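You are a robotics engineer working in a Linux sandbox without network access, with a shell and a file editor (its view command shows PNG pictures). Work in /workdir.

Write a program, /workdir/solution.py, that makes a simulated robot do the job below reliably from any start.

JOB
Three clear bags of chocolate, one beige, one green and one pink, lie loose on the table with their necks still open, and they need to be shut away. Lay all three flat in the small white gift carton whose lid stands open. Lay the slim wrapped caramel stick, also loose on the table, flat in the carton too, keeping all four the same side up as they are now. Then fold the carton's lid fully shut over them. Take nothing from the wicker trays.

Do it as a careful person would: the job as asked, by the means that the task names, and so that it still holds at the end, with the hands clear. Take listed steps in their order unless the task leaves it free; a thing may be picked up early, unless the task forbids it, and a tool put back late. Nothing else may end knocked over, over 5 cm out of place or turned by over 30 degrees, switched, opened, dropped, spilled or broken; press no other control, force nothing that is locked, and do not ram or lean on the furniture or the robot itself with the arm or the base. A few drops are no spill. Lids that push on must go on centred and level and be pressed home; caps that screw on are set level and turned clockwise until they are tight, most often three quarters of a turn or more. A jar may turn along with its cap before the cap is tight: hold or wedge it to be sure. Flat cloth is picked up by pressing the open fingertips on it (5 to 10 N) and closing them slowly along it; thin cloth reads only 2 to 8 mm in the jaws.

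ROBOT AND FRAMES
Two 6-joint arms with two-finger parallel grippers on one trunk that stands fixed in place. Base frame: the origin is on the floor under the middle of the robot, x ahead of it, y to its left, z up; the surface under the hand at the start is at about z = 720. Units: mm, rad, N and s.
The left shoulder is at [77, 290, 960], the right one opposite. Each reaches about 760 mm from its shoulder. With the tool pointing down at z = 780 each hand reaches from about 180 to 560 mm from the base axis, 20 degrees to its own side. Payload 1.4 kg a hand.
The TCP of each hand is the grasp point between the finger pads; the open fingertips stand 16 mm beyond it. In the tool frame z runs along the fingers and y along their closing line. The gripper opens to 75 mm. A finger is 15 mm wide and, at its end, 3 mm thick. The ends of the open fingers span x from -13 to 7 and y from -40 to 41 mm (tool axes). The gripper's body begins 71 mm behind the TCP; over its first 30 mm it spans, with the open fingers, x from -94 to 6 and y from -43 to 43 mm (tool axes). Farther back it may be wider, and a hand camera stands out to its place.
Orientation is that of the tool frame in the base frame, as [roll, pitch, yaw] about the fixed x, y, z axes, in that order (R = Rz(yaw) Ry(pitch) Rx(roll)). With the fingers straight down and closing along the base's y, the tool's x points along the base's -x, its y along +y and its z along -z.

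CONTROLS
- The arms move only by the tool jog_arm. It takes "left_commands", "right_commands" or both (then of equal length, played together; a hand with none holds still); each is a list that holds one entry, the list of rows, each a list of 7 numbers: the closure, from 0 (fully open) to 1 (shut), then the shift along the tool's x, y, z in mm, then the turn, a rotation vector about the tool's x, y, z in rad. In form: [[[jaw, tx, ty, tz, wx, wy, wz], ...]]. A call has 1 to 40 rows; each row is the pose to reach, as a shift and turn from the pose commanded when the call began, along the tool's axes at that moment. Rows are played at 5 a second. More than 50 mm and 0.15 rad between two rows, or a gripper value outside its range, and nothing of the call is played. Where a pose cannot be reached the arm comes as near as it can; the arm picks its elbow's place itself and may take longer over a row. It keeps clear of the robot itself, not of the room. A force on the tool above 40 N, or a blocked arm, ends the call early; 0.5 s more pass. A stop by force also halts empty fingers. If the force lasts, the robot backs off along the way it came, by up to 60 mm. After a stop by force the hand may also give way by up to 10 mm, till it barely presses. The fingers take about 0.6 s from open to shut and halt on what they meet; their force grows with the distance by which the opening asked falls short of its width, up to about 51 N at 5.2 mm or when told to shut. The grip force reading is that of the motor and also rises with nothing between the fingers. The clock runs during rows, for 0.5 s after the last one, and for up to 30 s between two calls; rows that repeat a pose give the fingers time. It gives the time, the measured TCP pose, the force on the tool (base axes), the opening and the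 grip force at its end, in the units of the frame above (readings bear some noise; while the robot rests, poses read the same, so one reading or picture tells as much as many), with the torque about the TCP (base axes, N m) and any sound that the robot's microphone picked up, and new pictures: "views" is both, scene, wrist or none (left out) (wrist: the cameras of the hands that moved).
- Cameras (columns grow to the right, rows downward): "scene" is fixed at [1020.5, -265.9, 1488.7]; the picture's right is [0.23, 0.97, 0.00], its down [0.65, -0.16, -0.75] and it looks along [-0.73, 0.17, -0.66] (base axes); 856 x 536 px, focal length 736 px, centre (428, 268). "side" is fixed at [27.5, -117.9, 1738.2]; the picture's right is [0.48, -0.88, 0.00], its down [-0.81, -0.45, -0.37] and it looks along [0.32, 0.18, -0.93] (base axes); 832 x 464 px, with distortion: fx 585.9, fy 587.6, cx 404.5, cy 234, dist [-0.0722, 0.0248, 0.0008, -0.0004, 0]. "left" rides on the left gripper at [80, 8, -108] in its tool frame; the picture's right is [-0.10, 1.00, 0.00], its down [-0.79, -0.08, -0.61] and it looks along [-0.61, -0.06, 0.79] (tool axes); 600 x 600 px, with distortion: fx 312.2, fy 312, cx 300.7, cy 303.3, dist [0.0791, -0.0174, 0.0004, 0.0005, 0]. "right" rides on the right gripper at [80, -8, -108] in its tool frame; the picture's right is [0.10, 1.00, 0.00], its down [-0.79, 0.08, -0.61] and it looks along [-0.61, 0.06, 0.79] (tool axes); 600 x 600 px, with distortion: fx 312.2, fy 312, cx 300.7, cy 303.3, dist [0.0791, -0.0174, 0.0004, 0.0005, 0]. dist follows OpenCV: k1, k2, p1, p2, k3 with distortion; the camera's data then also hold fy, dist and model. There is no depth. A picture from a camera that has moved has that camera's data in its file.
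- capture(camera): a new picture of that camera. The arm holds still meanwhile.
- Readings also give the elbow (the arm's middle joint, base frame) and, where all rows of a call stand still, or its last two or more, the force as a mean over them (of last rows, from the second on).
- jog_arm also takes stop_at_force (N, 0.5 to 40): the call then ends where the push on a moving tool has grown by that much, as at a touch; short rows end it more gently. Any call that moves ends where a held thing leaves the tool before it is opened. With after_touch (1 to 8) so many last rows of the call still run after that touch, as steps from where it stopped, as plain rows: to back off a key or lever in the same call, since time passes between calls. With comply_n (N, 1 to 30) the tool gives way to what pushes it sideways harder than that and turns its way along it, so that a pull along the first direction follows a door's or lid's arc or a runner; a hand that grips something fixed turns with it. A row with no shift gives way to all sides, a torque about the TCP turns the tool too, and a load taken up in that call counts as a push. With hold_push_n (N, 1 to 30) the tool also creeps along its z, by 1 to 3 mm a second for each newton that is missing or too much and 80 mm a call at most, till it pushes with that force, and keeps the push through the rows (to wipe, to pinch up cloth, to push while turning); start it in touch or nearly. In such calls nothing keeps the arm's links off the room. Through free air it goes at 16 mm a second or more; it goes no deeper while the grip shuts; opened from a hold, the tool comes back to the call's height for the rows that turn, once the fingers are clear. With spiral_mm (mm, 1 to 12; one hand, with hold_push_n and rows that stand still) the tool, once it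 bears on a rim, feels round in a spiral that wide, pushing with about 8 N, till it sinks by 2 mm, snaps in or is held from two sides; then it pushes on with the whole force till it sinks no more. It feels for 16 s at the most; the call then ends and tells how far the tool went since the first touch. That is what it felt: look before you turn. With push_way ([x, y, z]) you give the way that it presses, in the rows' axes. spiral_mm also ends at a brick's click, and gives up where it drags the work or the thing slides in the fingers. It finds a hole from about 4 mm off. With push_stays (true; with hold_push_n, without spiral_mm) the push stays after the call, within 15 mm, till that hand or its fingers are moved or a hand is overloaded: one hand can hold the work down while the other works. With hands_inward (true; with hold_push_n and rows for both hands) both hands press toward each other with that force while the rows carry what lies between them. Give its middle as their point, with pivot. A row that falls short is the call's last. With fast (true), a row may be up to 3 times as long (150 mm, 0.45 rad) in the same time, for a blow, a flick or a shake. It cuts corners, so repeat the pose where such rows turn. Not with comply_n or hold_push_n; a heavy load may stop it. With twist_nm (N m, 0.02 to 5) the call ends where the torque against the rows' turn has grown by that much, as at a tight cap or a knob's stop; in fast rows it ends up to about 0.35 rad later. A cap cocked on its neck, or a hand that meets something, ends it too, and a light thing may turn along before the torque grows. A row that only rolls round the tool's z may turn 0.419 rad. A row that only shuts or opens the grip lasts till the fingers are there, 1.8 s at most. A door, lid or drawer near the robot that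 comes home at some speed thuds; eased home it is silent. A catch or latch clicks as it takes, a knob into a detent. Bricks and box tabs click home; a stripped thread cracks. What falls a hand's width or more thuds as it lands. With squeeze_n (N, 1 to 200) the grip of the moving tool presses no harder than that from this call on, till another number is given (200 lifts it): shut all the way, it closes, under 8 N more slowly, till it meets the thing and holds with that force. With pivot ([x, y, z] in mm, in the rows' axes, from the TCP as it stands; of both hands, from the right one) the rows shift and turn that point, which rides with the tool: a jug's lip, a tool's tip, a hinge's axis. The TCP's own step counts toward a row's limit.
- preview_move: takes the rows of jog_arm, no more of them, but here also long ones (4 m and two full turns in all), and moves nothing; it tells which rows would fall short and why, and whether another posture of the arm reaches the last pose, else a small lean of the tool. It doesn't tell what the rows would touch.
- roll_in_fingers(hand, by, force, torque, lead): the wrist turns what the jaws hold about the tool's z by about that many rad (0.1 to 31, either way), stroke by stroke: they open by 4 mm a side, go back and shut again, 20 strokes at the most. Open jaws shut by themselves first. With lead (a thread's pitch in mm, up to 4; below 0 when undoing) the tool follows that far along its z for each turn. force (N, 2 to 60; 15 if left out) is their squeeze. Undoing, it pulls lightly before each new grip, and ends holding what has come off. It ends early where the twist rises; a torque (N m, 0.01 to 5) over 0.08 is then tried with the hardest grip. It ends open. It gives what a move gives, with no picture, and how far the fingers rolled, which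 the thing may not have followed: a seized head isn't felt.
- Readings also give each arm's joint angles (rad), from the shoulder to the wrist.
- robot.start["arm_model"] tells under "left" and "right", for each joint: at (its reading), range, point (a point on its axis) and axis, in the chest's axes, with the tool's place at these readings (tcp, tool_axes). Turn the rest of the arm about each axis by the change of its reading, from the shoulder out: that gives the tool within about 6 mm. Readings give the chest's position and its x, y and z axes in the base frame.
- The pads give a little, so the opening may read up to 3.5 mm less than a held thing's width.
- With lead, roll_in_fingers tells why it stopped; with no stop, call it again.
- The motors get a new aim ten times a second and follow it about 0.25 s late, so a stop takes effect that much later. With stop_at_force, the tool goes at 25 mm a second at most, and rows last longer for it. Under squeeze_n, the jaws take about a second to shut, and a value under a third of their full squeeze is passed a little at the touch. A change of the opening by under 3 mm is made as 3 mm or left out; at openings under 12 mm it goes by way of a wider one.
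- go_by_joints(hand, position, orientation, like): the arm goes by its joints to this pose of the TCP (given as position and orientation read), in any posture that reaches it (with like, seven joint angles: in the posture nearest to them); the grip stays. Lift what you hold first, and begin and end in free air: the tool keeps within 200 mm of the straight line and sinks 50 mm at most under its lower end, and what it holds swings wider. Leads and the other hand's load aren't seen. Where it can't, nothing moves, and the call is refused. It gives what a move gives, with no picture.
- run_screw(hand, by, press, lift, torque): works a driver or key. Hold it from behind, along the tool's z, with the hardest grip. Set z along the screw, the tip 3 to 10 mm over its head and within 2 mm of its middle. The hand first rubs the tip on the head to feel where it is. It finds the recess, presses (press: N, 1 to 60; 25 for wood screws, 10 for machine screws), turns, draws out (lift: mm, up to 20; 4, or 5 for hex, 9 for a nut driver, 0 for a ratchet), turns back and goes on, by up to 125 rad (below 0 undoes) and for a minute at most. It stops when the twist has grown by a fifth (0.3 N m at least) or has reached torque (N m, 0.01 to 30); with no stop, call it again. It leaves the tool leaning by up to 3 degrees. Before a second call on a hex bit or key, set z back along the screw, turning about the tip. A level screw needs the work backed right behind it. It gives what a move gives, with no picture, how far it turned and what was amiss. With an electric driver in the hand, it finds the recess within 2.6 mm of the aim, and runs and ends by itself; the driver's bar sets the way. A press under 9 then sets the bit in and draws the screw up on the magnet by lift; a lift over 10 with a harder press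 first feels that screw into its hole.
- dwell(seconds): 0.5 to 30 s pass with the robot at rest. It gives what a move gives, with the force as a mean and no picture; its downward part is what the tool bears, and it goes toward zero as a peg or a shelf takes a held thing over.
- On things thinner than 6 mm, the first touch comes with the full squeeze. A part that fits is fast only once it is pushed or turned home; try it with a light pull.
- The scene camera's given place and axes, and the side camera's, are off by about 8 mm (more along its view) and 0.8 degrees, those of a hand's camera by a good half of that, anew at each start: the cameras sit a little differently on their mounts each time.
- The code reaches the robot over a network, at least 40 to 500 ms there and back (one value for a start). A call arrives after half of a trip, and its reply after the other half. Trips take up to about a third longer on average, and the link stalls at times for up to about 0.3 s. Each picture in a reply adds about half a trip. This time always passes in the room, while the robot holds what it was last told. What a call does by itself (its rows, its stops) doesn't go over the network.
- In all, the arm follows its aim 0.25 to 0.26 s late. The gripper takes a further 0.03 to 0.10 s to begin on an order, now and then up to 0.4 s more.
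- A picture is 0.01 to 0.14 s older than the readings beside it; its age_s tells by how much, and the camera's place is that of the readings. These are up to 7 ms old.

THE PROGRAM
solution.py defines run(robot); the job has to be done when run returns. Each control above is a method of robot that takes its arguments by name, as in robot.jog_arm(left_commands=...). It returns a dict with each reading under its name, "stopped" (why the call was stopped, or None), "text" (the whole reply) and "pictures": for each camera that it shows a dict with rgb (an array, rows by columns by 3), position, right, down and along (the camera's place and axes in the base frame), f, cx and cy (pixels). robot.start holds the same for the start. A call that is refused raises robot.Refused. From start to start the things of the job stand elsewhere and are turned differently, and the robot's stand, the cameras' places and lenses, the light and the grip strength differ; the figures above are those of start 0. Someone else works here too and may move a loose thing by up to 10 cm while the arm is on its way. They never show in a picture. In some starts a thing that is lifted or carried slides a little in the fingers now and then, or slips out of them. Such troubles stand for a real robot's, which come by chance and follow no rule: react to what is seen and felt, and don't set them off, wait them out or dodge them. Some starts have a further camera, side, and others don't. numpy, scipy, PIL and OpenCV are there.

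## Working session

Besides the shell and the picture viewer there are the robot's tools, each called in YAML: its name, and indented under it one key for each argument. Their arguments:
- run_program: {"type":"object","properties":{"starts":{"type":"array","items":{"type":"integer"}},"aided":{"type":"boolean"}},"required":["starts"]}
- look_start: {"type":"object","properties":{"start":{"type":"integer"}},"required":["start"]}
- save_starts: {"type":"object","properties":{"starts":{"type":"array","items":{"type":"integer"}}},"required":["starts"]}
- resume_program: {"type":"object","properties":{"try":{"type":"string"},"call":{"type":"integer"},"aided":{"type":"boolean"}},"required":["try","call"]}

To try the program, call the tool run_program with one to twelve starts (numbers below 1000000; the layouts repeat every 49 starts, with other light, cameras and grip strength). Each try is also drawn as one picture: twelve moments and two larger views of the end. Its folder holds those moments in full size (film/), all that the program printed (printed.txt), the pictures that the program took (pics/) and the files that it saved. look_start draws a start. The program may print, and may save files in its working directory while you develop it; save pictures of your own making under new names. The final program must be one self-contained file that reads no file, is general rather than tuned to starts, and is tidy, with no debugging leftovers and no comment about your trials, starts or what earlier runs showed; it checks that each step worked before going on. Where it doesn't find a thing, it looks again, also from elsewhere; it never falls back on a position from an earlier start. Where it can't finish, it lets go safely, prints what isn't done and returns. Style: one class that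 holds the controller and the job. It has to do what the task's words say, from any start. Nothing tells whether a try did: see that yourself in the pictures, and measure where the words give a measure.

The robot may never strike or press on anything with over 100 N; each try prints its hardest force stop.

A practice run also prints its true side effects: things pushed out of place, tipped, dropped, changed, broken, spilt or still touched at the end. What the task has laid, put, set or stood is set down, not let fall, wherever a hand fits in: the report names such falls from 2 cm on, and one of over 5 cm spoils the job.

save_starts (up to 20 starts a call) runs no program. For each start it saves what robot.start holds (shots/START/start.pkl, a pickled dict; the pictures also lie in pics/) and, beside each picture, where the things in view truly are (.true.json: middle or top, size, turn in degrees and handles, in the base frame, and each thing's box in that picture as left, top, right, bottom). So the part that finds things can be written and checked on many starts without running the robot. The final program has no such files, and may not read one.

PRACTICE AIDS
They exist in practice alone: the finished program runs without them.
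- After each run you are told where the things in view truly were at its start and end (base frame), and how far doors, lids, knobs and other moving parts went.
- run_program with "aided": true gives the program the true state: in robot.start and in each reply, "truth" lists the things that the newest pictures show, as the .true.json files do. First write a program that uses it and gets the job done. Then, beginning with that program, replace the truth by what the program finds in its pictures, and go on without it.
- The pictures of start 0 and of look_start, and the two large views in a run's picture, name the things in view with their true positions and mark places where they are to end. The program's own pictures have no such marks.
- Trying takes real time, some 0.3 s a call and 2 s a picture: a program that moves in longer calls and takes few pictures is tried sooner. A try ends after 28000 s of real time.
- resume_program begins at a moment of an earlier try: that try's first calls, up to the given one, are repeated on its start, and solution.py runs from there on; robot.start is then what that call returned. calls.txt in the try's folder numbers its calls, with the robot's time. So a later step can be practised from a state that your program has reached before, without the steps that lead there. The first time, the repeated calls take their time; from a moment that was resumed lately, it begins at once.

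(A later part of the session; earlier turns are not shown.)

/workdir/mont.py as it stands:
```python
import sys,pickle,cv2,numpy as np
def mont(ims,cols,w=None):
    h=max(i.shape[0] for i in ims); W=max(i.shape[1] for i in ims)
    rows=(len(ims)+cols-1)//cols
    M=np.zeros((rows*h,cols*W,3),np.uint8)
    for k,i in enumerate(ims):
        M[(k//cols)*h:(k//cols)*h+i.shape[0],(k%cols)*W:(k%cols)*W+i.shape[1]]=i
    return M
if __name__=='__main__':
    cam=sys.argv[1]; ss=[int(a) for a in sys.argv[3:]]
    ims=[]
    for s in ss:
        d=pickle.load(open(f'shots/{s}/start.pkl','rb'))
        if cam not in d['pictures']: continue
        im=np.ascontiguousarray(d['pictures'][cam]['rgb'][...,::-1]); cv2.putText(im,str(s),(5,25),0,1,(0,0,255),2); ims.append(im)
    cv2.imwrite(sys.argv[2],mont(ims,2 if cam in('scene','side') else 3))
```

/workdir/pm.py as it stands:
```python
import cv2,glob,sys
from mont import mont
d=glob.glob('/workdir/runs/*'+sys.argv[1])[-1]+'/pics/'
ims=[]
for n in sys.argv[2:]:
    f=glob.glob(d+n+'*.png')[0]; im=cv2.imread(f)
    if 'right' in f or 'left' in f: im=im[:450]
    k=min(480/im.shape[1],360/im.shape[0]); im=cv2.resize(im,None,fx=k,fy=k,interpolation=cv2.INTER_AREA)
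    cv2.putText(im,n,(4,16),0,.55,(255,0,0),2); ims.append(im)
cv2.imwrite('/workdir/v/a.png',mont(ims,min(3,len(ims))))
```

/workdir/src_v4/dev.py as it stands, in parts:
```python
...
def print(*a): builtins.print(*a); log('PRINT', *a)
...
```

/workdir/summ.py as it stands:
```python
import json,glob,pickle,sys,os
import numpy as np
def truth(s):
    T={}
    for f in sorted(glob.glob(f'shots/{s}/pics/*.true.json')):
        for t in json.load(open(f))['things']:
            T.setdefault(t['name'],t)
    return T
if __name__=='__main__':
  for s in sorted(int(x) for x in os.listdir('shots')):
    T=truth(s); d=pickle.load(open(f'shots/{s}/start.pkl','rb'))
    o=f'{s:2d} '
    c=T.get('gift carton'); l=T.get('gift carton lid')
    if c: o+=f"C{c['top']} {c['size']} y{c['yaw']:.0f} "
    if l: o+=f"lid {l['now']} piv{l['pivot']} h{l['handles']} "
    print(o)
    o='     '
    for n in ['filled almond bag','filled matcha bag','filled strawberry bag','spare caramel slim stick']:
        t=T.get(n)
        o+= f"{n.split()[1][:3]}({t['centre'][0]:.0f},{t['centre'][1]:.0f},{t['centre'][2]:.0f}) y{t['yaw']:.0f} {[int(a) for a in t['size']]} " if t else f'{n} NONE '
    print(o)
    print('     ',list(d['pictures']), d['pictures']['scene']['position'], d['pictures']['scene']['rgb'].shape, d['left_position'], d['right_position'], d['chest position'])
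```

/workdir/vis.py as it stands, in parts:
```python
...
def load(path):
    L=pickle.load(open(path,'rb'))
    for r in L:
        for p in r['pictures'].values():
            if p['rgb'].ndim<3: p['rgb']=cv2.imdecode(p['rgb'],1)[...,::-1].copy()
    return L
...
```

View /workdir/v/a.png

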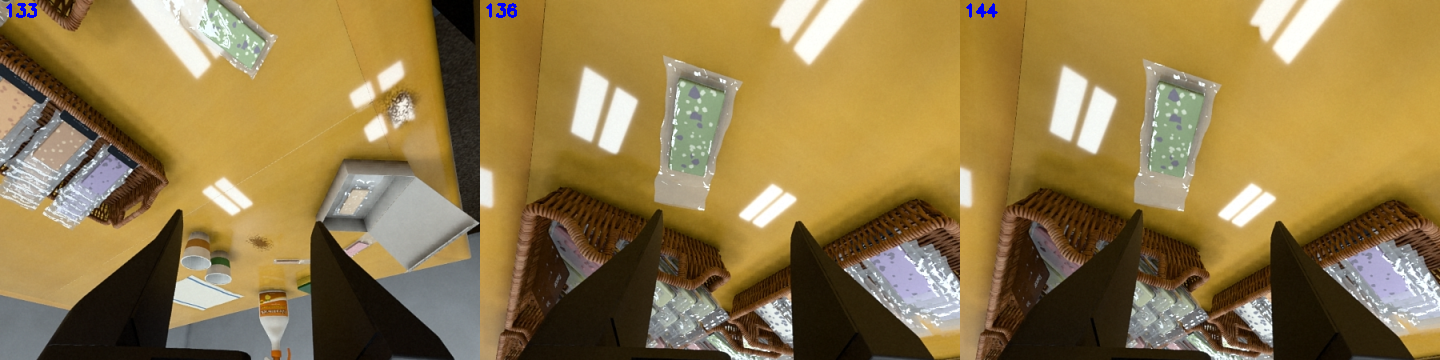

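```bash
cd /workdir && ./build.sh && cat src/dev.py L.sh && cat src/c_arm.py
```

```text
1469 prog.py


# ---------------------------------------------------------------- DEV ONLY
import builtins, pickle, time, traceback, os
np.set_printoptions(precision=1, suppress=True, linewidth=200)
cv2.setNumThreads(1)
_f = open('out.txt', 'a'); _S = Record(truth={}, n=0, pics=[], job=None, clock=0, t0=time.time())
def log(*a): builtins.print(f'[{_S.n}]', *a, file=_f, flush=True)
def print(*a): builtins.print(*a); log('PRINT', *a)
_N = ['filled almond bag', 'filled matcha bag', 'filled strawberry bag', 'spare caramel slim stick']
def _upd(r):
    t = r.get('truth')
    for a in (t['things'] if isinstance(t, dict) else t) if t else (): _S.truth[a['name']] = a
def _fr(f): return f'{f[:3, 3]}/{yaw_of(f) / DEG:.1f}'
def _perr(f):
    c = [(norm(f[:2, 3] - _S.truth[n]['centre'][:2]), n) for n in _N if n in _S.truth]
    if not c: return ''
    t = _S.truth[min(c)[1]]; e = inv(shift(*t['centre']) @ shift(z=-4) @ spin('z', (t['yaw'] + 90) * DEG)) @ f
    return f"ERR {t['name'].split()[1]} {_fr(e)} sz{t['size'][2]:.0f}" + (f" tilt{t['tilt']}" if 'tilt' in t else '')
def _cerr(f):
    t = _S.truth.get('gift carton')
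    return 'ERR ' + _fr(inv(on_table(*t.get('top', t.get('centre'))[:2], t['yaw'] * DEG)) @ f) if t else ''
class _R:
    def __init__(s, r): s.r = r; s.start = r.start; s.Refused = r.Refused; _upd(r.start)
    def __getattr__(s, n):
        def f(**k):
            t = time.time(); r = getattr(s.r, n)(**k); _S.times[n] = round(_S.times.get(n, 0) + time.time() - t, 1); _S.n += 1; _upd(r); _S.clock = r.get('clock', _S.clock)
            x = [l for l in r['text'].split('\n') if l and not l.startswith(('left_', 'right_', 'clock', 'chest', 'left joints', 'right joints', 'stops so far'))]
            if n == 'jog_arm' and (x or r['stopped']): log('  TEXT', r['stopped'], x)
            for c, p in (r.get('pictures') or {}).items():
                j = _S.job
                _S.pics.append(dict(name=c, call=_S.n, pic={**p, 'rgb': cv2.imencode('.jpg', p['rgb'][..., ::-1], [1, 94, cv2.IMWRITE_JPEG_SAMPLING_FACTOR, cv2.IMWRITE_JPEG_SAMPLING_FACTOR_444])[1]},
                                    truth={k: v for k, v in _S.truth.items() if k in _N or 'carton' in k}, why=[f.name for f in traceback.extract_stack() if f.name not in ('g', 'f', 'look', 'tour', '<listcomp>')][-1],
                                    state=pickle.dumps({k: v for k, v in vars(j).items() if k not in ('robot', 'clutter', 'readings')} | {'readings': {k: v for k, v in j.readings.items() if k not in ('pictures', 'truth')}})))
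            return r
        return f
def _wrap(name, fmt):
    if not hasattr(CartonPacker, name): return
    o = getattr(CartonPacker, name)
    def g(s, *a, **k):
        r = o(s, *a, **k)
        try:
            t = fmt(s, r, *a, **k)
            if t is not None: log(name, t)
        except Exception as e: log(name, 'LOGFAIL', repr(e))
        return r
    setattr(CartonPacker, name, g)
def _in(n): return any(f.name == n for f in traceback.extract_stack())
_wrap('calibrate', lambda s, r, a, V: f"n{len(V)} miss{np.array([v.miss for v in V])} {_cerr(s.carton.frame)}" + ''.join(f"\n    off{a.offset / DEG} sag{a.sag[1:5] * 1e3} m{(inv(a.given_mount) @ a.mount)[:3, 3]}" for a in s.arms.values()) if a.hand == 'right' else None)
_fo = CartonPacker.follow; _S.moves = []; _S.times = {}
def _follow(s, a, W, *x, **k):
    e = dict(n=_S.n, hand=a.hand, here=s.joints(a), lead=a.lead.copy(), W=np.array(W), why=traceback.extract_stack()[-2].name, held=bool(a.held)); _S.moves.append(e)
    r = _fo(s, a, W, *x, **k); e.update(got=s.joints(a), lead2=a.lead.copy()); return r
CartonPacker.follow = _follow
_wrap('fit_carton', lambda s, r, v, *a, **k: None if _in('search_carton') or _in('calibrate') or (r.share > .8 and (_in('survey') or _in('register'))) else f"p{len(_S.pics) - 1} {v.name} met{r.met} share{r.share:.2f} lid{r.lid / DEG:.1f} {_cerr(r.frame)}")
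_wrap('sight_carton', lambda s, r, v, t: f"p{len(_S.pics) - 1} NONE" if not r else None if r.share > .88 else f"p{len(_S.pics) - 1} met{r.met} share{r.share:.2f} {_cerr(r.frame)}")
_wrap('search_carton', lambda s, r, *a: f"{_fr(r.frame)} met{r.met} share{r.share:.2f} {_cerr(r.frame)}" if r else 'NONE')
_wrap('track_carton', lambda s, r, *a: f"{_fr(s.carton.frame)} lid{s.carton.lid / DEG:.1f} {_cerr(s.carton.frame)}" if _in('survey') else None)
_wrap('note_packets', lambda s, r, V: f"p{len(_S.pics) - 1} " + ' | '.join(f"{p.shape.name[:3]} {p.score:.2f} {p.frame[:2, 3].round()}" for p in s.loose))
_wrap('fit_packet', lambda s, r, v, sh, f, *a, **k: None if _in('spot_packets') or _in('find_stray') or _in('refind') else f"p{len(_S.pics) - 1} {_S.pics[-1]['why']} o{r.outline:.2f} s{r.sweet:.2f} r{r.rosy:.2f} c{r.colour:.2f} t{r.total:.2f} moved{_fr(inv(f) @ r.frame)} {_perr(r.frame)}")
_wrap('best_packet', lambda s, r, v, sh, F, *a: f"p{len(_S.pics) - 1} refind o{r.outline:.2f} s{r.sweet:.2f} r{r.rosy:.2f} t{r.total:.2f} {_perr(r.frame)}" if _in('refind') else None)
_wrap('find_stray', lambda s, r: f"p{len(_S.pics) - 1} s{r.sweet:.2f} c{r.colour:.2f} {_fr(inv(s.carton.frame) @ r.frame)} nod{np.arcsin(-r.frame[2, 0]) / DEG:.0f} {_perr(r.frame)}")
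_wrap('count_in', lambda s, r, p, *a: f"{r} {_fr(inv(s.carton.frame) @ p.frame)} carton {_cerr(s.carton.frame)}")
_wrap('plan_nudge', lambda s, r, p: f"{r.cost:.1f} {r.arm.hand} {(r.tools[-1] - r.tools[0])[:2, 3]}" if np.isfinite(r.cost) else 'none')
_wrap('plan_grip', lambda s, b, p, *a: None if _in('find') or a else f"{b.cost:.1f} {b.arm.hand} p{np.arcsin(-b.hold[2, 0]) / DEG:.0f} s{wrap(np.arctan2(b.grip[1, 1], b.grip[0, 1]) - np.pi / 2, np.pi) / DEG:.0f} l{np.arcsin(b.grip[2, 1]) / DEG:.0f} a{place_of(b.grip, TIP)[0]:.0f} w{b.opening:.0f} {'' if b.spot is None else 'RELAY ' + _fr(b.spot)}")
_wrap('slide', lambda s, r, a, t, *x, **k: f"miss{s.tool_at(a)[:3, 3] - t[:3, 3]}" if norm(s.tool_at(a)[:3, 3] - t[:3, 3]) > 2 else None)
_wrap('lower', lambda s, r, a, t, *x, **k: f"h{r:.1f} d{s.tool_at(a)[:2, 3] - t[:2, 3]} rot{turn_of(inv(t) @ s.tool_at(a)) / DEG} F{s.readings[a.hand + '_force']}")
_wrap('set_jaw', lambda s, r, a, w: f"w{s.opening(a)}" if w == 0 else None)
_wrap('plan_fold', lambda s, r: f"{r.cost:.1f} {r.arm.hand} x{(inv(s.carton.frame) @ r.tools[0])[:3, 0]} z{(inv(s.carton.frame) @ r.tools[0])[:3, 2]}")
_wrap('plan_shove', lambda s, r, a: f"{r.cost:.1f} {r.arm.hand}")
_wrap('attempt', lambda s, r, st, *a: f"{st.__name__} {r} clock{_S.clock} real{time.time() - _S.t0:.0f} cpu{time.process_time():.0f} rss{__import__('resource').getrusage(0).ru_maxrss >> 10}" if st.__name__ != 'park' else None)
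def run(robot):
    _S.job = CartonPacker(_R(robot))
    try: _S.job.run()
    except Exception: log(traceback.format_exc()); raise
    finally: log(_S.times, len(_S.pics)); pickle.dump(dict(pics=_S.pics, moves=_S.moves, clutter=_S.job.clutter), open('log.pkl', 'wb'))

_DROP = []
if _DROP:
    _tr = CartonPacker.travel; _dropped = []
    def _travel(s, a, goal):
        k = len(s.packed)
        if a.held and _in('lay') and not _in('set_down') and k not in _dropped and _DROP[k] is not None:
            _dropped.append(k); W = np.vstack([s.joints(a), s.route(a, goal)])
            Q = np.concatenate([np.linspace(p, q, 20) for p, q in zip(W, W[1:])])
            d = apart(s.tool_at(a, Q) @ a.held.frame, s.carton.frame); i = np.argmax(d <= max(_DROP[k], d[-1]))
            s.follow(a, list(W[1:i // 20 + 1]) + [Q[i]], 28); log('FORCED DROP', _fr(inv(s.carton.frame) @ s.tool_at(a) @ a.held.frame))
            s.set_jaw(a, s.opening(a) + 14); s.set_jaw(a, 0); raise RuntimeError('forced drop')
        return _tr(s, a, goal)
    CartonPacker.travel = _travel
#!/bin/bash
# L.sh run pattern before after
grep -v "track_carton\|attempt\|PRINT.*was stopped" /workdir/runs/*$1/out.txt | grep -B$3 -A$4 -m${5:-1} "$2" | sed 's/fit_packet //; s/ tilt0//; s/ sz[78]//; s/  */ /g; s/ c0.00//; s/ rot\[[^]]*\]//' | cut -c1-${W:-160}


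class CartonPacker:
    """The robot's controller and the job. A step that fails raises RuntimeError."""

    def __init__(self, robot):
        self.robot, self.readings = robot, dict(robot.start)
        self.arms = {hand: self.make_arm(hand) for hand in HANDS}
        self.nudges = {name: np.eye(4) for name in robot.start["pictures"] if name not in HANDS}
        self.carton = self.home = self.clutter = self.stray = None
        self.loose, self.packed, self.tried = [], [], []
        self.random = np.random.default_rng(0)

    # ------------------------------------------------------------------ the arm's geometry

    def make_arm(self, hand):
        start = self.readings
        model = {key: np.array(value) for key, value in start["arm_model"][hand].items()}
        chest = from_axes(start["chest position"], start["chest axes"])
        axes, points = model["axis"][JOINTS] @ chest[:3, :3].T, carry(chest, model["point"][JOINTS])
        axes /= norm(axes, axis=1, keepdims=True)
        twists = np.zeros((6, 4, 4))
        twists[:, :3, :3], twists[:, :3, 3] = np.cross(np.eye(3), axes[:, None]), np.cross(points, axes)
        tool = pose(start[f"{hand}_position"],
                    Rotation.from_euler("xyz", start[f"{hand}_orientation"]).as_rotvec())
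        mount = inv(tool) @ self.camera_pose(start["pictures"][hand])
        return Record(hand=hand, axes=axes, points=points, twists=twists,
                      at=model["at"][JOINTS], limits=model["range"][JOINTS].T,
                      tool=chest @ from_axes(model["tcp"], model["tool_axes"]),
                      wrist=points[5] + axes[5] * (axes[5] @ (points[4] - points[5])),
                      given_mount=mount, mount=mount, offset=np.zeros(6), sag=SAG, base=np.zeros(3),
                      lead=np.zeros(6), jaw=start[f"{hand}_width"], held=None)

    def joints(self, arm):
        return np.array(self.readings[f"{arm.hand}_joint angles"])[JOINTS]

    def opening(self, arm):
        return self.readings[f"{arm.hand}_width"]

    @staticmethod
    def chain(arm, joints):
        """Tool pose, joint points and joint axes of the ideal arm at these angles."""
        turn = (joints - arm.at)[..., None, None]
        links = np.eye(4) + np.sin(turn) * arm.twists + (1 - np.cos(turn)) * (arm.twists @ arm.twists)
        for i in range(1, 6):
            links[..., i, :, :] = links[..., i - 1, :, :] @ links[..., i, :, :]
        lines = links[..., :3, :3] @ np.dstack([arm.points, arm.axes])
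        return links[..., 5, :, :] @ arm.tool, lines[..., 0] + links[..., :3, 3], lines[..., 1]

    def misreading(self, arm, joints):
        """What the true joint angles have over those read: an offset, and sag under weight."""
        tool, points, axes = self.chain(arm, joints)
        middles = (points + np.concatenate([points[..., 1:, :], tool[..., None, :3, 3]], -2)) / 2
        arms = (np.triu(np.ones((6, 6))) * MASSES) @ middles
        arms -= np.cumsum(MASSES[::-1])[::-1, None] * points
        return arm.offset + arm.sag * (np.cross(arms, [0, 0, -9.81e-3]) * axes).sum(-1)

    def tool_at(self, arm, joints=None):
        """The true tool pose at these readings, or at the present ones."""
        joints = self.joints(arm) if joints is None else joints
        return pose(arm.base) @ self.chain(arm, joints + self.misreading(arm, joints))[0]

    def joints_for(self, arm, tool):
        """Readings nearest to these true tool poses, and the room left to the arm's limits."""
        (pan, tilt, _, _, lean, roll), (base, shoulder, elbow, hinge) = arm.axes, arm.points[:4]

        def tilted(angle):
            return pose(turn=np.multiply.outer(angle, tilt))[..., :3, :3]

        motion = pose(-arm.base) @ tool @ inv(arm.tool)
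        heading = angle_about(pan, arm.wrist - base, place_of(motion, arm.wrist) - base)
        motion = pose(base, np.multiply.outer(-heading, pan)) @ pose(-base) @ motion
        pitch = angle_about(tilt, roll, motion[..., :3, :3] @ roll)
        goal = place_of(motion, arm.wrist) + tilted(pitch) @ (hinge - arm.wrist) - shoulder
        upper, fore = elbow - shoulder, hinge - elbow
        cosine = ((goal ** 2).sum(-1) - upper @ upper - fore @ fore) / (2 * norm(upper) * norm(fore))
        bend = np.arccos(np.clip(cosine, -1, 0.98)) - angle_about(tilt, upper, fore)
        lift = angle_about(tilt, upper + tilted(bend) @ fore, goal)
        rest = tilted(-pitch) @ motion[..., :3, :3]
        joints = wrap(arm.at + np.stack([heading, lift, bend, pitch - lift - bend,
                                         angle_about(lean, roll, rest @ roll),
                                         angle_about(roll, lean @ rest, lean)], -1))
        joints -= self.misreading(arm, joints)
        room = np.minimum(joints - arm.limits[0], arm.limits[1] - joints).min(-1)
        return np.clip(joints, *arm.limits), np.minimum(room, 0.98 - cosine)

    # ------------------------------------------------------------------ moving

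    def jog(self, arm, steps, **options):
        """Play tool poses, given from the one now commanded, with the jaws at arm.jaw."""
        origin = np.eye(4)
        for first in range(0, len(steps), 40):
            part = inv(origin) @ steps[first:first + 40]
            rows = np.c_[np.full(len(part), 1 - arm.jaw / JAW).clip(0, 1), part[:, :3, 3], turn_of(part)]
            self.readings.update(self.robot.jog_arm(**{f"{arm.hand}_commands": [rows.tolist()]}, **options))
            if self.readings["stopped"]:
                arm.lead = np.zeros(6)
                raise RuntimeError(f"the {arm.hand} arm was stopped: {self.readings['stopped']}")
            origin = origin @ part[-1]

    def follow(self, arm, waypoints, pace):
        """Go through joint angles, at most pace mm a row, leading each joint by its friction."""
        here = self.joints(arm)
        aims = [here + arm.lead]
        for there in waypoints:
            tools = self.chain(arm, np.linspace(here, there, 9))[0]
            steps = inv(tools[:-1]) @ tools[1:]
            length = 8 * max(norm(steps[:, :3, 3], axis=1).max(), 330 * norm(turn_of(steps), axis=1).max())
            eased = np.sin(np.linspace(0, np.pi / 2, int(length * np.pi / 2 / pace) + 2)[1:]) ** 2
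            arm.lead = np.where(abs(there - here) > 1e-3, np.sign(there - here) * LAG,
                                arm.lead.clip(-LAG, LAG))
            aims += list(here + eased[:, None] * (there - here) + arm.lead)
            here = there
        tools = self.chain(arm, np.clip(aims, *arm.limits))[0]
        self.jog(arm, inv(tools[0]) @ tools[1:])

    @staticmethod
    def slack(arm, tool):
        """By how much the tool's height may miss its aim in free air; it grows with the reach."""
        return 2.5 + apart(tool, pose(arm.points[0])) / 200

    def slide(self, arm, tool):
        """Move a short way through free air, and correct till the tool has arrived."""
        goal = self.joints_for(arm, tool)[0]
        for _ in range(3):
            self.follow(arm, [goal], 16)
            arm.lead += (goal - self.joints(arm)) / 2
            miss = norm((self.tool_at(arm) - tool)[:3, 3] / [3, 3, self.slack(arm, tool)])
            if miss < 0.7:
                return
        if miss > 2.2:
            raise RuntimeError(f"the {arm.hand} hand stays short of its aim")

    def travel(self, arm, goal):
        """Go to joint angles round whatever stands in the way."""
        if abs(goal - self.joints(arm)).max() > 0.02:
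            self.follow(arm, self.route(arm, goal), 28 if arm.held else 36)

    def lift(self, arm, height):
        tools = shift(z=np.array([0.3, 1]) * height) @ self.tool_at(arm)
        self.follow(arm, self.joints_for(arm, tools)[0], 16)

    def lower(self, arm, tool, deepest, firm=1):
        """Sink in steps onto what lies at the tool pose and ease off. Gives the height above it.

        The joints are soft, so a touch shows as the tool staying short of its aim.
        """
        give = firm * self.slack(arm, tool)
        for aim in range(8, -deepest - 1, -4):
            goal = self.joints_for(arm, shift(z=aim) @ tool)[0]
            self.follow(arm, [goal], 6)
            arm.lead += goal - self.joints(arm)
            height = self.tool_at(arm)[2, 3] - tool[2, 3]
            if height - aim > (give if aim < -give else 2.2 * give):
                break
        push, arm.lead = arm.lead, arm.lead.clip(-LAG, LAG) / 2
        pushing, resting = self.chain(arm, self.joints(arm) + [push, arm.lead])[0]
        self.jog(arm, inv(pushing) @ resting[None])
        return height

    def set_jaw(self, arm, width):
        """Open or shut the jaws, gently, with the arm at rest."""
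        if width != arm.jaw:
            rows, arm.jaw = 4 if width else 8, min(width, JAW)
            self.jog(arm, np.tile(np.eye(4), (rows, 1, 1)), squeeze_n=10)
```

run_program:
  starts: [44,48,43]
  aided: true

```text
start 44: the program ran to its end; ended at 352 s after 126 calls; force stops 0; side effects: none; picture: runs/027_start44/film.png
truly, at the start (base frame, mm): filled almond bag middle [377.0, -166.0, 724.0], turned 110.0 degrees; gift carton top [326.0, 48.0, 722.0], turned 137.0 degrees; filled matcha bag middle [354.0, -320.0, 724.0], turned -161.0 degrees; filled strawberry bag middle [385.0, 248.0, 724.0], turned 119.0 degrees; spare caramel slim stick middle [565.0, 221.0, 723.0], turned 53.0 degrees; gift carton lid middle [264.0, 104.0, 810.0], turned to 120.1 degrees (shut 0.0, open 150.0); gift carton middle [326.0, 48.0, 739.0], turned 137.0 degrees; blueberry name card middle [590.0, -298.0, 734.0], turned -93.0 degrees; paper cup middle [693.0, -41.0, 759.0], turned -90.0 degrees; blueberry chocolate bar middle [641.0, -302.0, 755.0], turned -97.0 degrees; berry cake middle [321.0, -483.0, 760.0], turned -90.0 degrees; lemon cake middle [387.0, -480.0, 762.0], turned -90.0 degrees; berry cake middle [350.0, -483.0, 759.0], turned -91.0 degrees; lemon cake middle [416.0, -479.0, 762.0], turned -91.0 degrees; caramel name card middle [588.0, -366.0, 734.0], turned -93.0 degrees; sponge middle [587.0, 390.0, 736.0]
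truly, at the end (base frame, mm): filled almond bag middle [325.0, 50.0, 728.0], turned 138.0 degrees; gift carton top [325.0, 49.0, 722.0], turned 137.0 degrees; filled matcha bag middle [354.0, -320.0, 724.0], turned -161.0 degrees; filled strawberry bag middle [385.0, 248.0, 724.0], turned 119.0 degrees; spare caramel slim stick middle [565.0, 221.0, 723.0], turned 53.0 degrees; gift carton lid middle [263.0, 106.0, 810.0], turned to 120.2 degrees (shut 0.0, open 150.0); berry cake middle [321.0, -483.0, 760.0], turned -90.0 degrees; berry cake middle [350.0, -483.0, 759.0], turned -91.0 degrees; lemon cake middle [387.0, -480.0, 762.0], turned -90.0 degrees; lemon cake middle [416.0, -479.0, 762.0], turned -91.0 degrees; lemon cake middle [446.0, -478.0, 764.0], turned -91.0 degrees; cake menu card middle [287.0, -528.0, 757.0], turned -91.0 degrees; pistachio cake middle [327.0, -540.0, 761.0], turned -91.0 degrees; white cake middle [388.0, -534.0, 762.0], turned -91.0 degrees; pistachio cake middle [357.0, -540.0, 761.0], turned -91.0 degrees; white cake middle [420.0, -533.0, 764.0], turned -91.0 degrees
truly, parts that move: gift carton lid turns from 0 (shut) to 150 (open) degrees: 120.1 at the start, 120.1 to 120.2 on the way, 120.2 at the end; spray bottle trigger turns from 0 (shut) to 20 (open) degrees: -0 at the start, -0 to -0 on the way, -0 at the end
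Setback: the bag is not where it was seen.
Setback: the bag is not where it was seen.
Setback: the bag is not where it was seen.
Setback: the bag is not where it was seen.
Setback: the bag is not where it was seen.
Setback: the bag is not where it was seen.
Setback: the bag is not where it was seen.
Not done: laying the second bag in, laying the third bag in, laying the caramel stick in, shutting the lid.

start 48: the program ran to its end; ended at 620 s after 275 calls; force stops 0; side effects: none; picture: runs/027_start48/film.png
truly, at the start (base frame, mm): filled almond bag middle [270.0, -167.0, 724.0], turned -80.0 degrees; gift carton top [491.0, 39.0, 722.0], turned 76.0 degrees; filled matcha bag middle [376.0, -255.0, 724.0], turned -83.0 degrees; filled strawberry bag middle [331.0, 291.0, 724.0], turned 70.0 degrees; spare caramel slim stick middle [453.0, 268.0, 723.0], turned -160.0 degrees; gift carton lid middle [511.0, 120.0, 810.0], turned to 120.1 degrees (shut 0.0, open 150.0); gift carton middle [491.0, 39.0, 739.0], turned 76.0 degrees; berry cake middle [349.0, -376.0, 760.0], turned -83.0 degrees; berry cake middle [379.0, -373.0, 759.0], turned -84.0 degrees; lemon cake middle [415.0, -365.0, 762.0], turned -83.0 degrees; lemon cake middle [443.0, -360.0, 762.0], turned -84.0 degrees; lemon cake middle [473.0, -356.0, 764.0], turned -84.0 degrees; sponge middle [508.0, 523.0, 736.0]; cake menu card middle [321.0, -425.0, 757.0], turned -84.0 degrees; blueberry name card middle [594.0, -159.0, 734.0], turned -86.0 degrees; pistachio cake middle [363.0, -431.0, 761.0], turned -84.0 degrees
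truly, at the end (base frame, mm): filled almond bag middle [491.0, 34.0, 728.0], turned 78.0 degrees; gift carton top [491.0, 38.0, 722.0], turned 76.0 degrees; filled matcha bag middle [492.0, 38.0, 745.0], turned -103.0 degrees; filled strawberry bag middle [496.0, 37.0, 737.0], turned -105.0 degrees; spare caramel slim stick middle [498.0, 37.0, 753.0], turned -103.0 degrees; gift carton lid middle [490.0, 35.0, 759.0], turned to -0.0 degrees (shut 0.0, open 150.0); berry cake middle [349.0, -376.0, 760.0], turned -83.0 degrees; berry cake middle [379.0, -373.0, 759.0], turned -84.0 degrees; lemon cake middle [415.0, -365.0, 762.0], turned -83.0 degrees; lemon cake middle [443.0, -360.0, 762.0], turned -84.0 degrees; cake menu card middle [321.0, -425.0, 757.0], turned -84.0 degrees; pistachio cake middle [363.0, -431.0, 761.0], turned -84.0 degrees; pistachio cake middle [392.0, -428.0, 761.0], turned -84.0 degrees; white cake middle [423.0, -419.0, 762.0], turned -84.0 degrees; lemon cake middle [473.0, -356.0, 764.0], turned -84.0 degrees; white cake middle [454.0, -413.0, 764.0], turned -84.0 degrees
truly, parts that move: gift carton lid turns from 0 (shut) to 150 (open) degrees: 120.1 at the start, -0 to 120.6 on the way, -0 at the end; spray bottle trigger turns from 0 (shut) to 20 (open) degrees: -0 at the start, -0 to -0 on the way, -0 at the end
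Setback: the bag is not where it was seen.
The job is done.

start 43: the program ran to its end; ended at 554 s after 215 calls; force stops 0; side effects: none; picture: runs/027_start43/film.png
truly, at the start (base frame, mm): filled almond bag middle [390.0, -232.0, 724.0], turned 106.0 degrees; gift carton top [343.0, -49.0, 722.0], turned -80.0 degrees; filled matcha bag middle [240.0, -242.0, 724.0], turned 9.0 degrees; filled strawberry bag middle [321.0, 173.0, 724.0], turned 39.0 degrees; spare caramel slim stick middle [540.0, 182.0, 723.0], turned -178.0 degrees; gift carton lid middle [358.0, -131.0, 810.0], turned to 120.1 degrees (shut 0.0, open 150.0); lemon cake middle [392.0, -445.0, 762.0], turned -86.0 degrees; gift carton middle [343.0, -49.0, 739.0], turned -80.0 degrees; lemon cake middle [421.0, -441.0, 762.0], turned -86.0 degrees; berry cake middle [356.0, -451.0, 759.0], turned -86.0 degrees; lemon cake middle [451.0, -438.0, 764.0], turned -86.0 degrees; berry cake middle [327.0, -453.0, 760.0], turned -86.0 degrees; white cake middle [398.0, -499.0, 762.0], turned -86.0 degrees; blueberry name card middle [580.0, -247.0, 734.0], turned -88.0 degrees; white cake middle [430.0, -494.0, 764.0], turned -86.0 degrees; white cake middle [461.0, -492.0, 768.0], turned -86.0 degrees
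truly, at the end (base frame, mm): gift carton top [344.0, -49.0, 722.0], turned -80.0 degrees; gift carton lid middle [343.0, -45.0, 759.0], turned to -0.0 degrees (shut 0.0, open 150.0); berry cake middle [327.0, -453.0, 760.0], turned -86.0 degrees; lemon cake middle [392.0, -445.0, 762.0], turned -86.0 degrees; berry cake middle [356.0, -451.0, 759.0], turned -86.0 degrees; lemon cake middle [421.0, -441.0, 762.0], turned -86.0 degrees; lemon cake middle [451.0, -438.0, 764.0], turned -86.0 degrees; cake menu card middle [296.0, -500.0, 757.0], turned -86.0 degrees; white cake middle [398.0, -499.0, 762.0], turned -86.0 degrees; pistachio cake middle [337.0, -509.0, 761.0], turned -86.0 degrees; pistachio cake middle [367.0, -506.0, 761.0], turned -86.0 degrees; white cake middle [430.0, -494.0, 764.0], turned -86.0 degrees; white cake middle [461.0, -492.0, 768.0], turned -86.0 degrees; spray bottle trigger middle [649.0, 466.0, 945.0], turned to -0.0 degrees (shut 0.0, open 20.0); sponge middle [522.0, 439.0, 736.0]; dark cake middle [380.0, -559.0, 757.0], turned -85.0 degrees
truly, parts that move: gift carton lid turns from 0 (shut) to 150 (open) degrees: 120.1 at the start, -0 to 120.7 on the way, -0 at the end; spray bottle trigger turns from 0 (shut) to 20 (open) degrees: -0 at the start, -0 to -0 on the way, -0 at the end
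Setback: the lid stands 22 degrees open.
The job is done.
```

save_starts:
  starts: [30,31,32,33,34,35,36,37,38,39,40,41,42,43,44,45,46,47,48]

```text
shots/30: start.pkl, pics/000_scene.true.json, pics/000_right.true.json, pics/000_left.true.json, pics/000_side.true.json
shots/31: start.pkl, pics/000_scene.true.json, pics/000_right.true.json, pics/000_left.true.json, pics/000_side.true.json
shots/32: start.pkl, pics/000_scene.true.json, pics/000_right.true.json, pics/000_left.true.json, pics/000_side.true.json
shots/33: start.pkl, pics/000_scene.true.json, pics/000_right.true.json, pics/000_left.true.json, pics/000_side.true.json
shots/34: start.pkl, pics/000_scene.true.json, pics/000_right.true.json, pics/000_left.true.json, pics/000_side.true.json
shots/35: start.pkl, pics/000_scene.true.json, pics/000_right.true.json, pics/000_left.true.json, pics/000_side.true.json
shots/36: start.pkl, pics/000_scene.true.json, pics/000_right.true.json, pics/000_left.true.json, pics/000_side.true.json
shots/37: start.pkl, pics/000_scene.true.json, pics/000_right.true.json, pics/000_left.true.json, pics/000_side.true.json
shots/38: start.pkl, pics/000_scene.true.json, pics/000_right.true.json, pics/000_left.true.json, pics/000_side.true.json
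shots/39: start.pkl, pics/000_scene.true.json, pics/000_right.true.json, pics/000_left.true.json, pics/000_side.true.json
shots/40: start.pkl, pics/000_scene.true.json, pics/000_right.true.json, pics/000_left.true.json, pics/000_side.true.json
shots/41: start.pkl, pics/000_scene.true.json, pics/000_right.true.json, pics/000_left.true.json, pics/000_side.true.json
shots/42: start.pkl, pics/000_scene.true.json, pics/000_right.true.json, pics/000_left.true.json, pics/000_side.true.json
shots/43: start.pkl, pics/000_scene.true.json, pics/000_right.true.json, pics/000_left.true.json, pics/000_side.true.json
shots/44: start.pkl, pics/000_scene.true.json, pics/000_right.true.json, pics/000_left.true.json, pics/000_side.true.json
shots/45: start.pkl, pics/000_scene.true.json, pics/000_right.true.json, pics/000_left.true.json, pics/000_side.true.json
shots/46: start.pkl, pics/000_scene.true.json, pics/000_right.true.json, pics/000_left.true.json, pics/000_side.true.json
shots/47: start.pkl, pics/000_scene.true.json, pics/000_right.true.json, pics/000_left.true.json, pics/000_side.true.json
shots/48: start.pkl, pics/000_scene.true.json, pics/000_right.true.json, pics/000_left.true.json, pics/000_side.true.json
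```

```bash
cd /workdir && grep -n "note_packets\|refind\|PRINT\|plan_grip\|calibrate" runs/027_start44/out.txt | head -24 | cut -c1-200; echo; grep -n "note_packets\|refind\|PRINT\|plan_grip\|calibrate\|nudge" runs/027_start48/out.txt | head -50 | cut -c1-200; cat runs/026_start48/printed.txt
```

```text
2:[29] calibrate n10 miss[1.7 1.3 1.7 2.5 2.2 1.7 1.7 2.9 2.3 1.9] ERR [-1.2 -1.1  0. ]/1.3
6:[31] note_packets p13 car 2.22 [556. 227.] | bag 2.20 [ 381. -166.] | bag 2.19 [ 373. -306.] | bag 2.15 [377. 249.] | car 1.34 [ 249. -153.]
10:[39] note_packets p21 bag 2.43 [ 376. -171.] | car 2.23 [556. 227.] | bag 2.19 [ 373. -306.] | bag 2.14 [377. 249.]
11:[39] plan_grip 0.0 right p7 s0 l0 a-12 w70 
12:[41] best_packet p22 refind o0.73 s0.78 r0.03 t1.37 ERR almond [1.5 4.3 8. ]/1.0 sz8 tilt0
13:[41] plan_grip 0.0 right p7 s0 l0 a-12 w70 
14:[44] best_packet p23 refind o0.73 s0.71 r0.03 t1.33 ERR almond [1.5 4.3 5. ]/-0.5 sz8 tilt0
26:[77] note_packets p30 car 2.22 [556. 227.] | bag 2.20 [ 373. -306.] | bag 2.15 [377. 249.]
27:[77] plan_grip 0.0 right p15 s0 l0 a-12 w70 
28:[79] best_packet p31 refind o0.82 s0.78 r-0.17 t1.48 ERR matcha [-0.7 -3.3 11. ]/0.5 sz8 tilt0
29:[79] PRINT Setback: the bag is not where it was seen.
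32:[88] note_packets p39 car 2.23 [556. 227.] | bag 2.19 [ 373. -306.] | bag 2.14 [377. 249.]
33:[88] plan_grip 0.0 right p15 s0 l0 a-12 w70 
34:[90] best_packet p40 refind o0.79 s0.80 r-0.17 t1.49 ERR matcha [ 1.4 -3.1  8. ]/2.0 sz8 tilt0
35:[90] PRINT Setback: the bag is not where it was seen.
37:[95] note_packets p44 car 2.24 [556. 227.] | bag 2.19 [ 373. -306.] | bag 2.14 [377. 249.]
38:[95] plan_grip 0.0 right p15 s0 l0 a-12 w70 
39:[97] best_packet p45 refind o0.81 s0.80 r-0.17 t1.48 ERR matcha [-0.7 -3.3 11. ]/0.5 sz8 tilt0
40:[97] PRINT Setback: the bag is not where it was seen.
42:[102] note_packets p49 car 2.24 [556. 227.] | bag 2.20 [ 373. -306.] | bag 2.14 [377. 249.]
43:[102] plan_grip 0.0 right p15 s0 l0 a-12 w70 
44:[104] best_packet p50 refind o0.80 s0.78 r-0.17 t1.47 ERR matcha [-0.6 -3.3 11. ]/0.5 sz8 tilt0
45:[104] PRINT Setback: the bag is not where it was seen.
47:[109] note_packets p54 car 2.23 [556. 227.] | bag 2.19 [ 373. -306.] | bag 2.14 [377. 249.]

2:[29] calibrate n10 miss[1.4 0.8 1.4 0.1 1.4 0.9 1.7 0.3 1.1 0.3] ERR [-1.5 -1.3  0. ]/0.2
5:[31] note_packets p13 bag 2.21 [ 371. -260.] | bag 2.19 [ 263. -170.] | bag 2.18 [331. 293.] | car 2.07 [455. 270.] | car 1.36 [ 555. -271.]
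8:[35] note_packets p17 bag 2.21 [ 371. -260.] | bag 2.21 [ 262. -170.] | bag 2.18 [331. 293.] | car 2.07 [455. 270.]
9:[35] plan_grip 0.2 left p23 s0 l0 a-12 w70 
10:[37] best_packet p18 refind o0.84 s0.74 r0.19 t1.47 ERR strawberry [ 3.9 -0.3 11. ]/0.5 sz8 tilt0
11:[37] plan_grip 0.2 left p23 s0 l0 a-12 w70 
12:[40] best_packet p19 refind o0.03 s0.47 r-0.02 t0.45 ERR strawberry [-42.  -31.4   2. ]/179.5 sz8 tilt0
13:[40] PRINT Setback: the bag is not where it was seen.
15:[47] note_packets p23 bag 2.22 [ 371. -260.] | bag 2.21 [ 269. -169.] | car 2.07 [455. 270.] | bag 1.98 [241. 271.]
16:[47] plan_grip 1.7 left p30 s20 l0 a-28 w75 
17:[49] best_packet p24 refind o0.86 s0.67 r0.05 t1.43 ERR almond [ 1.5 -3.  14. ]/0.5 sz8 tilt0
18:[49] plan_grip 1.9 left p30 s20 l0 a-28 w75 
19:[51] best_packet p25 refind o0.85 s0.58 r0.05 t1.38 ERR almond [ 0.5 -1.5 11. ]/2.0 sz8 tilt0
30:[83] note_packets p32 bag 2.21 [ 371. -260.] | car 2.06 [455. 270.] | bag 1.98 [247. 269.]
31:[83] plan_grip 3.2 left p-15 s0 l0 a-12 w70 RELAY [280. 240. 720.]/-90.0
32:[85] best_packet p33 refind o0.84 s0.75 r0.19 t1.49 ERR strawberry [ 4.4  0.4 11. ]/-0.5 sz8 tilt0
33:[85] plan_grip 3.2 left p-15 s0 l0 a-12 w70 RELAY [280. 240. 720.]/-90.0
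34:[85] plan_nudge 2.4 left [25.  70.7]
38:[101] note_packets p37 bag 2.21 [ 371. -260.] | bag 2.10 [244. 316.] | car 2.09 [453. 268.]
39:[101] plan_grip 3.1 left p-15 s0 l0 a-12 w70 RELAY [280. 300. 720.]/90.0
40:[103] best_packet p38 refind o0.87 s0.72 r0.18 t1.47 ERR strawberry [ 3.8 -2.2 11. ]/-0.0 sz8 tilt0
41:[103] plan_grip 3.1 left p-15 s0 l0 a-12 w70 RELAY [280. 300. 720.]/90.0
42:[103] plan_nudge 3.2 left [ 15.6 -73.4]
43:[106] best_packet p39 refind o0.86 s0.80 r0.19 t1.51 ERR strawberry [ 5.  -1.6 11. ]/-0.0 sz8 tilt0
49:[131] note_packets p44 bag 2.23 [ 371. -260.] | bag 2.07 [283. 300.] | car 2.07 [455. 270.]
50:[131] plan_grip 0.1 left p15 s0 l0 a-12 w70 
51:[133] best_packet p45 refind o0.83 s0.88 r0.18 t1.60 ERR strawberry [-1.9  0.2  8. ]/-0.5 sz8 tilt0
52:[133] plan_grip 0.1 left p15 s0 l0 a-12 w70 
53:[136] best_packet p46 refind o0.82 s0.67 r0.18 t1.40 ERR strawberry [-4.7  1.6  8. ]/-0.5 sz8 tilt0
65:[166] note_packets p53 bag 2.20 [ 371. -260.] | car 2.06 [455. 270.]
66:[166] plan_grip 3.1 right p-15 s30 l0 a-12 w75 
67:[168] best_packet p54 refind o0.68 s0.76 r-0.15 t1.36 ERR matcha [-1.8 -4.5 14. ]/0.5 sz8 tilt0
68:[168] plan_grip 3.0 right p-15 s20 l0 a-12 w75 
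69:[168] plan_nudge 2.7 right [-9.8 74.4]
73:[184] note_packets p58 bag 2.32 [ 359. -196.] | car 2.12 [453. 268.]
74:[184] plan_grip 0.3 right p23 s0 l0 a-12 w70 
75:[186] best_packet p59 refind o0.74 s0.77 r-0.13 t1.43 ERR matcha [-5.2 -0.3  8. ]/1.0 sz8 tilt0
76:[186] plan_grip 0.3 right p23 s0 l0 a-12 w70 
77:[189] best_packet p60 refind o0.68 s0.81 r-0.15 t1.36 ERR matcha [-6.2 -0.3  5. ]/1.0 sz8 tilt0
88:[220] note_packets p67 car 2.14 [452. 268.]
89:[220] plan_grip 0.0 left p15 s0 l0 a-12 w54 
90:[222] best_packet p68 refind o0.92 s0.66 r0.11 t1.50 ERR caramel [-3.1 -2.3  6. ]/-0.5 sz7 tilt0
91:[222] plan_grip 0.0 left p15 s0 l0 a-12 w54 
92:[225] best_packet p69 refind o0.90 s0.75 r0.11 t1.48 ERR caramel [-6.1  0.6  6. ]/1.0 sz7 tilt0
105:[258] note_packets p76 
114:[275] PRINT The job is done.
The job is done.
```

```bash
cd /workdir; python3 -c "
from summ import truth
T=truth(45)
for n in T:
    if 'bag' in n or 'stick' in n and 'spare' in n or n=='gift carton': print(n,T[n].get('centre'),T[n].get('top'),T[n]['yaw'],T[n]['size'])
" | head -8; cat runs/025_start45/printed.txt; ls runs/025_start45/pics/*scene.png | sed 's/.*pics.//' | tr '\n' ' '; echo; ls runs/026_start48/pics/*.png | sed 's/.*pics.//; s/.png//' | tr '\n' ' '; cat src/b_geo.py | grep -A8 "def hand_pose\|def outline_of\|def span\|def grid"
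```

```text
filled almond bag [430.0, -119.0, 724.0] None 20.0 [50.0, 128.0, 8.0]
gift carton None [350.0, 51.0, 722.0] 65.0 [100.0, 150.0]
filled matcha bag [292.0, -238.0, 724.0] None -129.0 [50.0, 128.0, 8.0]
filled strawberry bag [195.0, 166.0, 724.0] None 0.0 [50.0, 128.0, 8.0]
spare caramel slim stick [664.0, 162.0, 723.0] None 45.0 [29.0, 116.0, 7.0]
Setback: no grip brings the bag to the carton.
Setback: no grip brings the bag to the carton.
Setback: no grip brings the bag to the carton.
Setback: no grip brings the bag to the carton.
Setback: no grip brings the bag to the carton.
Setback: no grip brings the bag to the carton.
Setback: no grip brings the bag to the carton.
Not done: laying the third bag in, laying the caramel stick in, shutting the lid.
000_scene.png 004_scene.png 043_scene.png 045_scene.png 089_scene.png 128_scene.png 147_scene.png 151_scene.png 155_scene.png 159_scene.png 163_scene.png 167_scene.png 171_scene.png 175_scene.png 
000_left 000_right 000_scene 000_side 007_scene 008_side 011_left 014_left 017_left 020_left 023_left 027_right 030_right 034_right 037_right 040_right 043_scene 044_side 045_scene 046_side 047_left 048_right 051_left 054_left 067_left 070_left 089_left 091_scene 092_side 093_left 094_right 097_left 099_left 111_left 115_left 130_left 133_scene 134_side 135_left 136_right 138_right 142_right 154_right 156_right 174_right 176_scene 177_side 178_left 179_right 181_left 184_left 195_left 198_left 214_left 217_scene 218_side 219_left 220_right 237_left def hand_pose(frame, facing=0.0, pitch=0.0, lean=0.0):
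    """Tool poses with the fingertips at a frame's origin; pitch swings them the way they face."""
    return frame @ spin("z", facing) @ spin("x", lean) @ spin("y", np.pi - pitch) @ pose(-TIP)


def yaw_of(frame):
    return np.arctan2(frame[..., 1, 0], frame[..., 0, 0])


--
def grid(*axes):
    """All combinations of the given values, one flat array for each axis."""
    return [a.ravel().astype(float) for a in np.meshgrid(*axes, indexing="ij")]


def span(limit, step):
    return np.arange(-int(limit / step), int(limit / step) + 1) * step


def project(view, points, camera=None):
    """Pixels at which a view shows the points."""
    camera = view.camera if camera is None else camera
    local = (points - camera[:3, 3]) @ camera[:3, :3]
    depth = np.maximum(local[..., 2], 1e-3)
--
def outline_of(shape):
    """Points in pairs just inside a packet's long edges, from its foot to its neck."""
    x, y = grid(np.linspace(-1, 1, 7), (-1, 1))
    return np.c_[x * (shape.film[0] - 4), y * (shape.film[1] - 4), 4 + 0 * x]


def carton_faces(lid):
    """Corners of the four walls, the floor, the lid and its flap in the carton's frame."""
    foot = np.array([[1, 1, 0], [1, -1, 0], [-1, -1, 0], [-1, 1, 0]]) * [HALF_WIDTH, HALF_LENGTH, 0]
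```

```bash
cd /workdir && python3 -c "
import cv2,glob
from mont import mont
ims=[]
for f in ['026_start48/pics/000_scene','026_start48/pics/007_scene','026_start48/pics/043_scene','026_start48/pics/091_scene','026_start48/pics/133_scene','026_start48/pics/176_scene','026_start48/pics/217_scene']:
    im=cv2.imread('runs/'+f+'.png')[230:470,0:400].copy(); cv2.putText(im,f[-9:],(4,16),0,.55,(255,0,0),2); ims.append(im)
for f in ['026_start48/pics/142_right']:
    im=cv2.resize(cv2.imread('runs/'+f+'.png')[:450],(320,240)); ims.append(im)
ims.append(cv2.imread('runs/025_start45/pics/000_scene.png')[170:410,330:730].copy())
cv2.imwrite('v/a.png',mont(ims,3))
"
```

```text
(no output)
```

View /workdir/v/a.png

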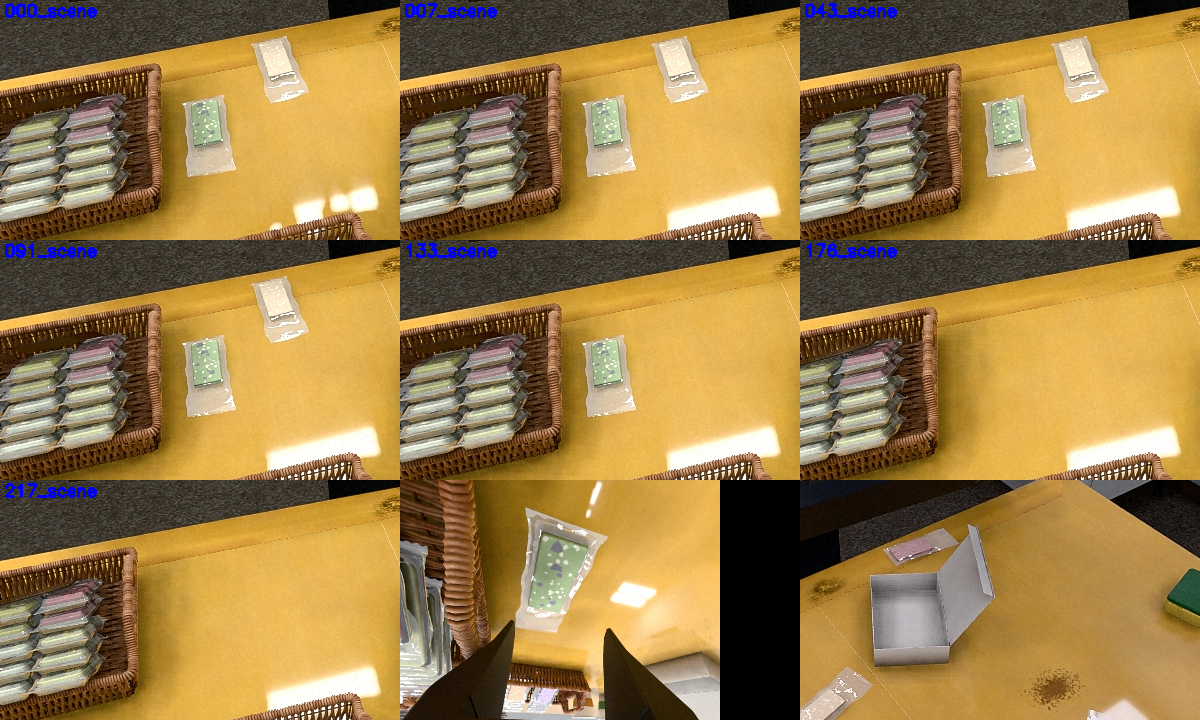

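```bash
cd /workdir && python3 pm.py 026_start48 138 142 154; for n in 138 142 154 156; do python3 -c "
import json;d=json.load(open('runs/026_start48/pics/${n}_right.json'));print({k:d[k] for k in ('position','right','down','along')})"; done; sed -n 112,135p runs/026_start48/calls.txt | tr '\n' ';'
```

```text
{'position': [253.4, -278.8, 921.3], 'right': [-0.8216, 0.4126, -0.3934], 'down': [0.1452, 0.8188, 0.5556], 'along': [0.5513, 0.3994, -0.7325]}
{'position': [253.2, -294.7, 841.2], 'right': [-0.373, 0.9269, 0.0398], 'down': [0.4507, 0.1434, 0.881], 'along': [0.811, 0.3467, -0.4713]}
{'position': [227.2, -307.1, 845.5], 'right': [-0.3255, 0.9449, 0.0344], 'down': [0.5604, 0.1635, 0.812], 'along': [0.7615, 0.2835, -0.5828]}
{'position': [332.5, 75.5, 875.3], 'right': [0.242, 0.9703, -0.0028], 'down': [0.5074, -0.124, 0.8528], 'along': [0.8271, -0.2078, -0.5223]}
112 262.6 s capture;113 273.5 s jog_arm;114 273.7 s capture;115 276.3 s jog_arm;116 280.2 s jog_arm;117 280.4 s capture;118 282.3 s jog_arm;119 283.3 s jog_arm;120 284.4 s jog_arm;121 285.8 s jog_arm;122 287.3 s jog_arm;123 288.9 s jog_arm;124 290.6 s jog_arm;125 291.6 s jog_arm;126 295.4 s jog_arm;127 297.0 s jog_arm;128 297.2 s capture;129 303.6 s jog_arm;130 303.8 s capture;131 306.2 s jog_arm;132 307.1 s jog_arm;133 308.1 s jog_arm;134 309.4 s jog_arm;135 310.3 s jog_arm;
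```

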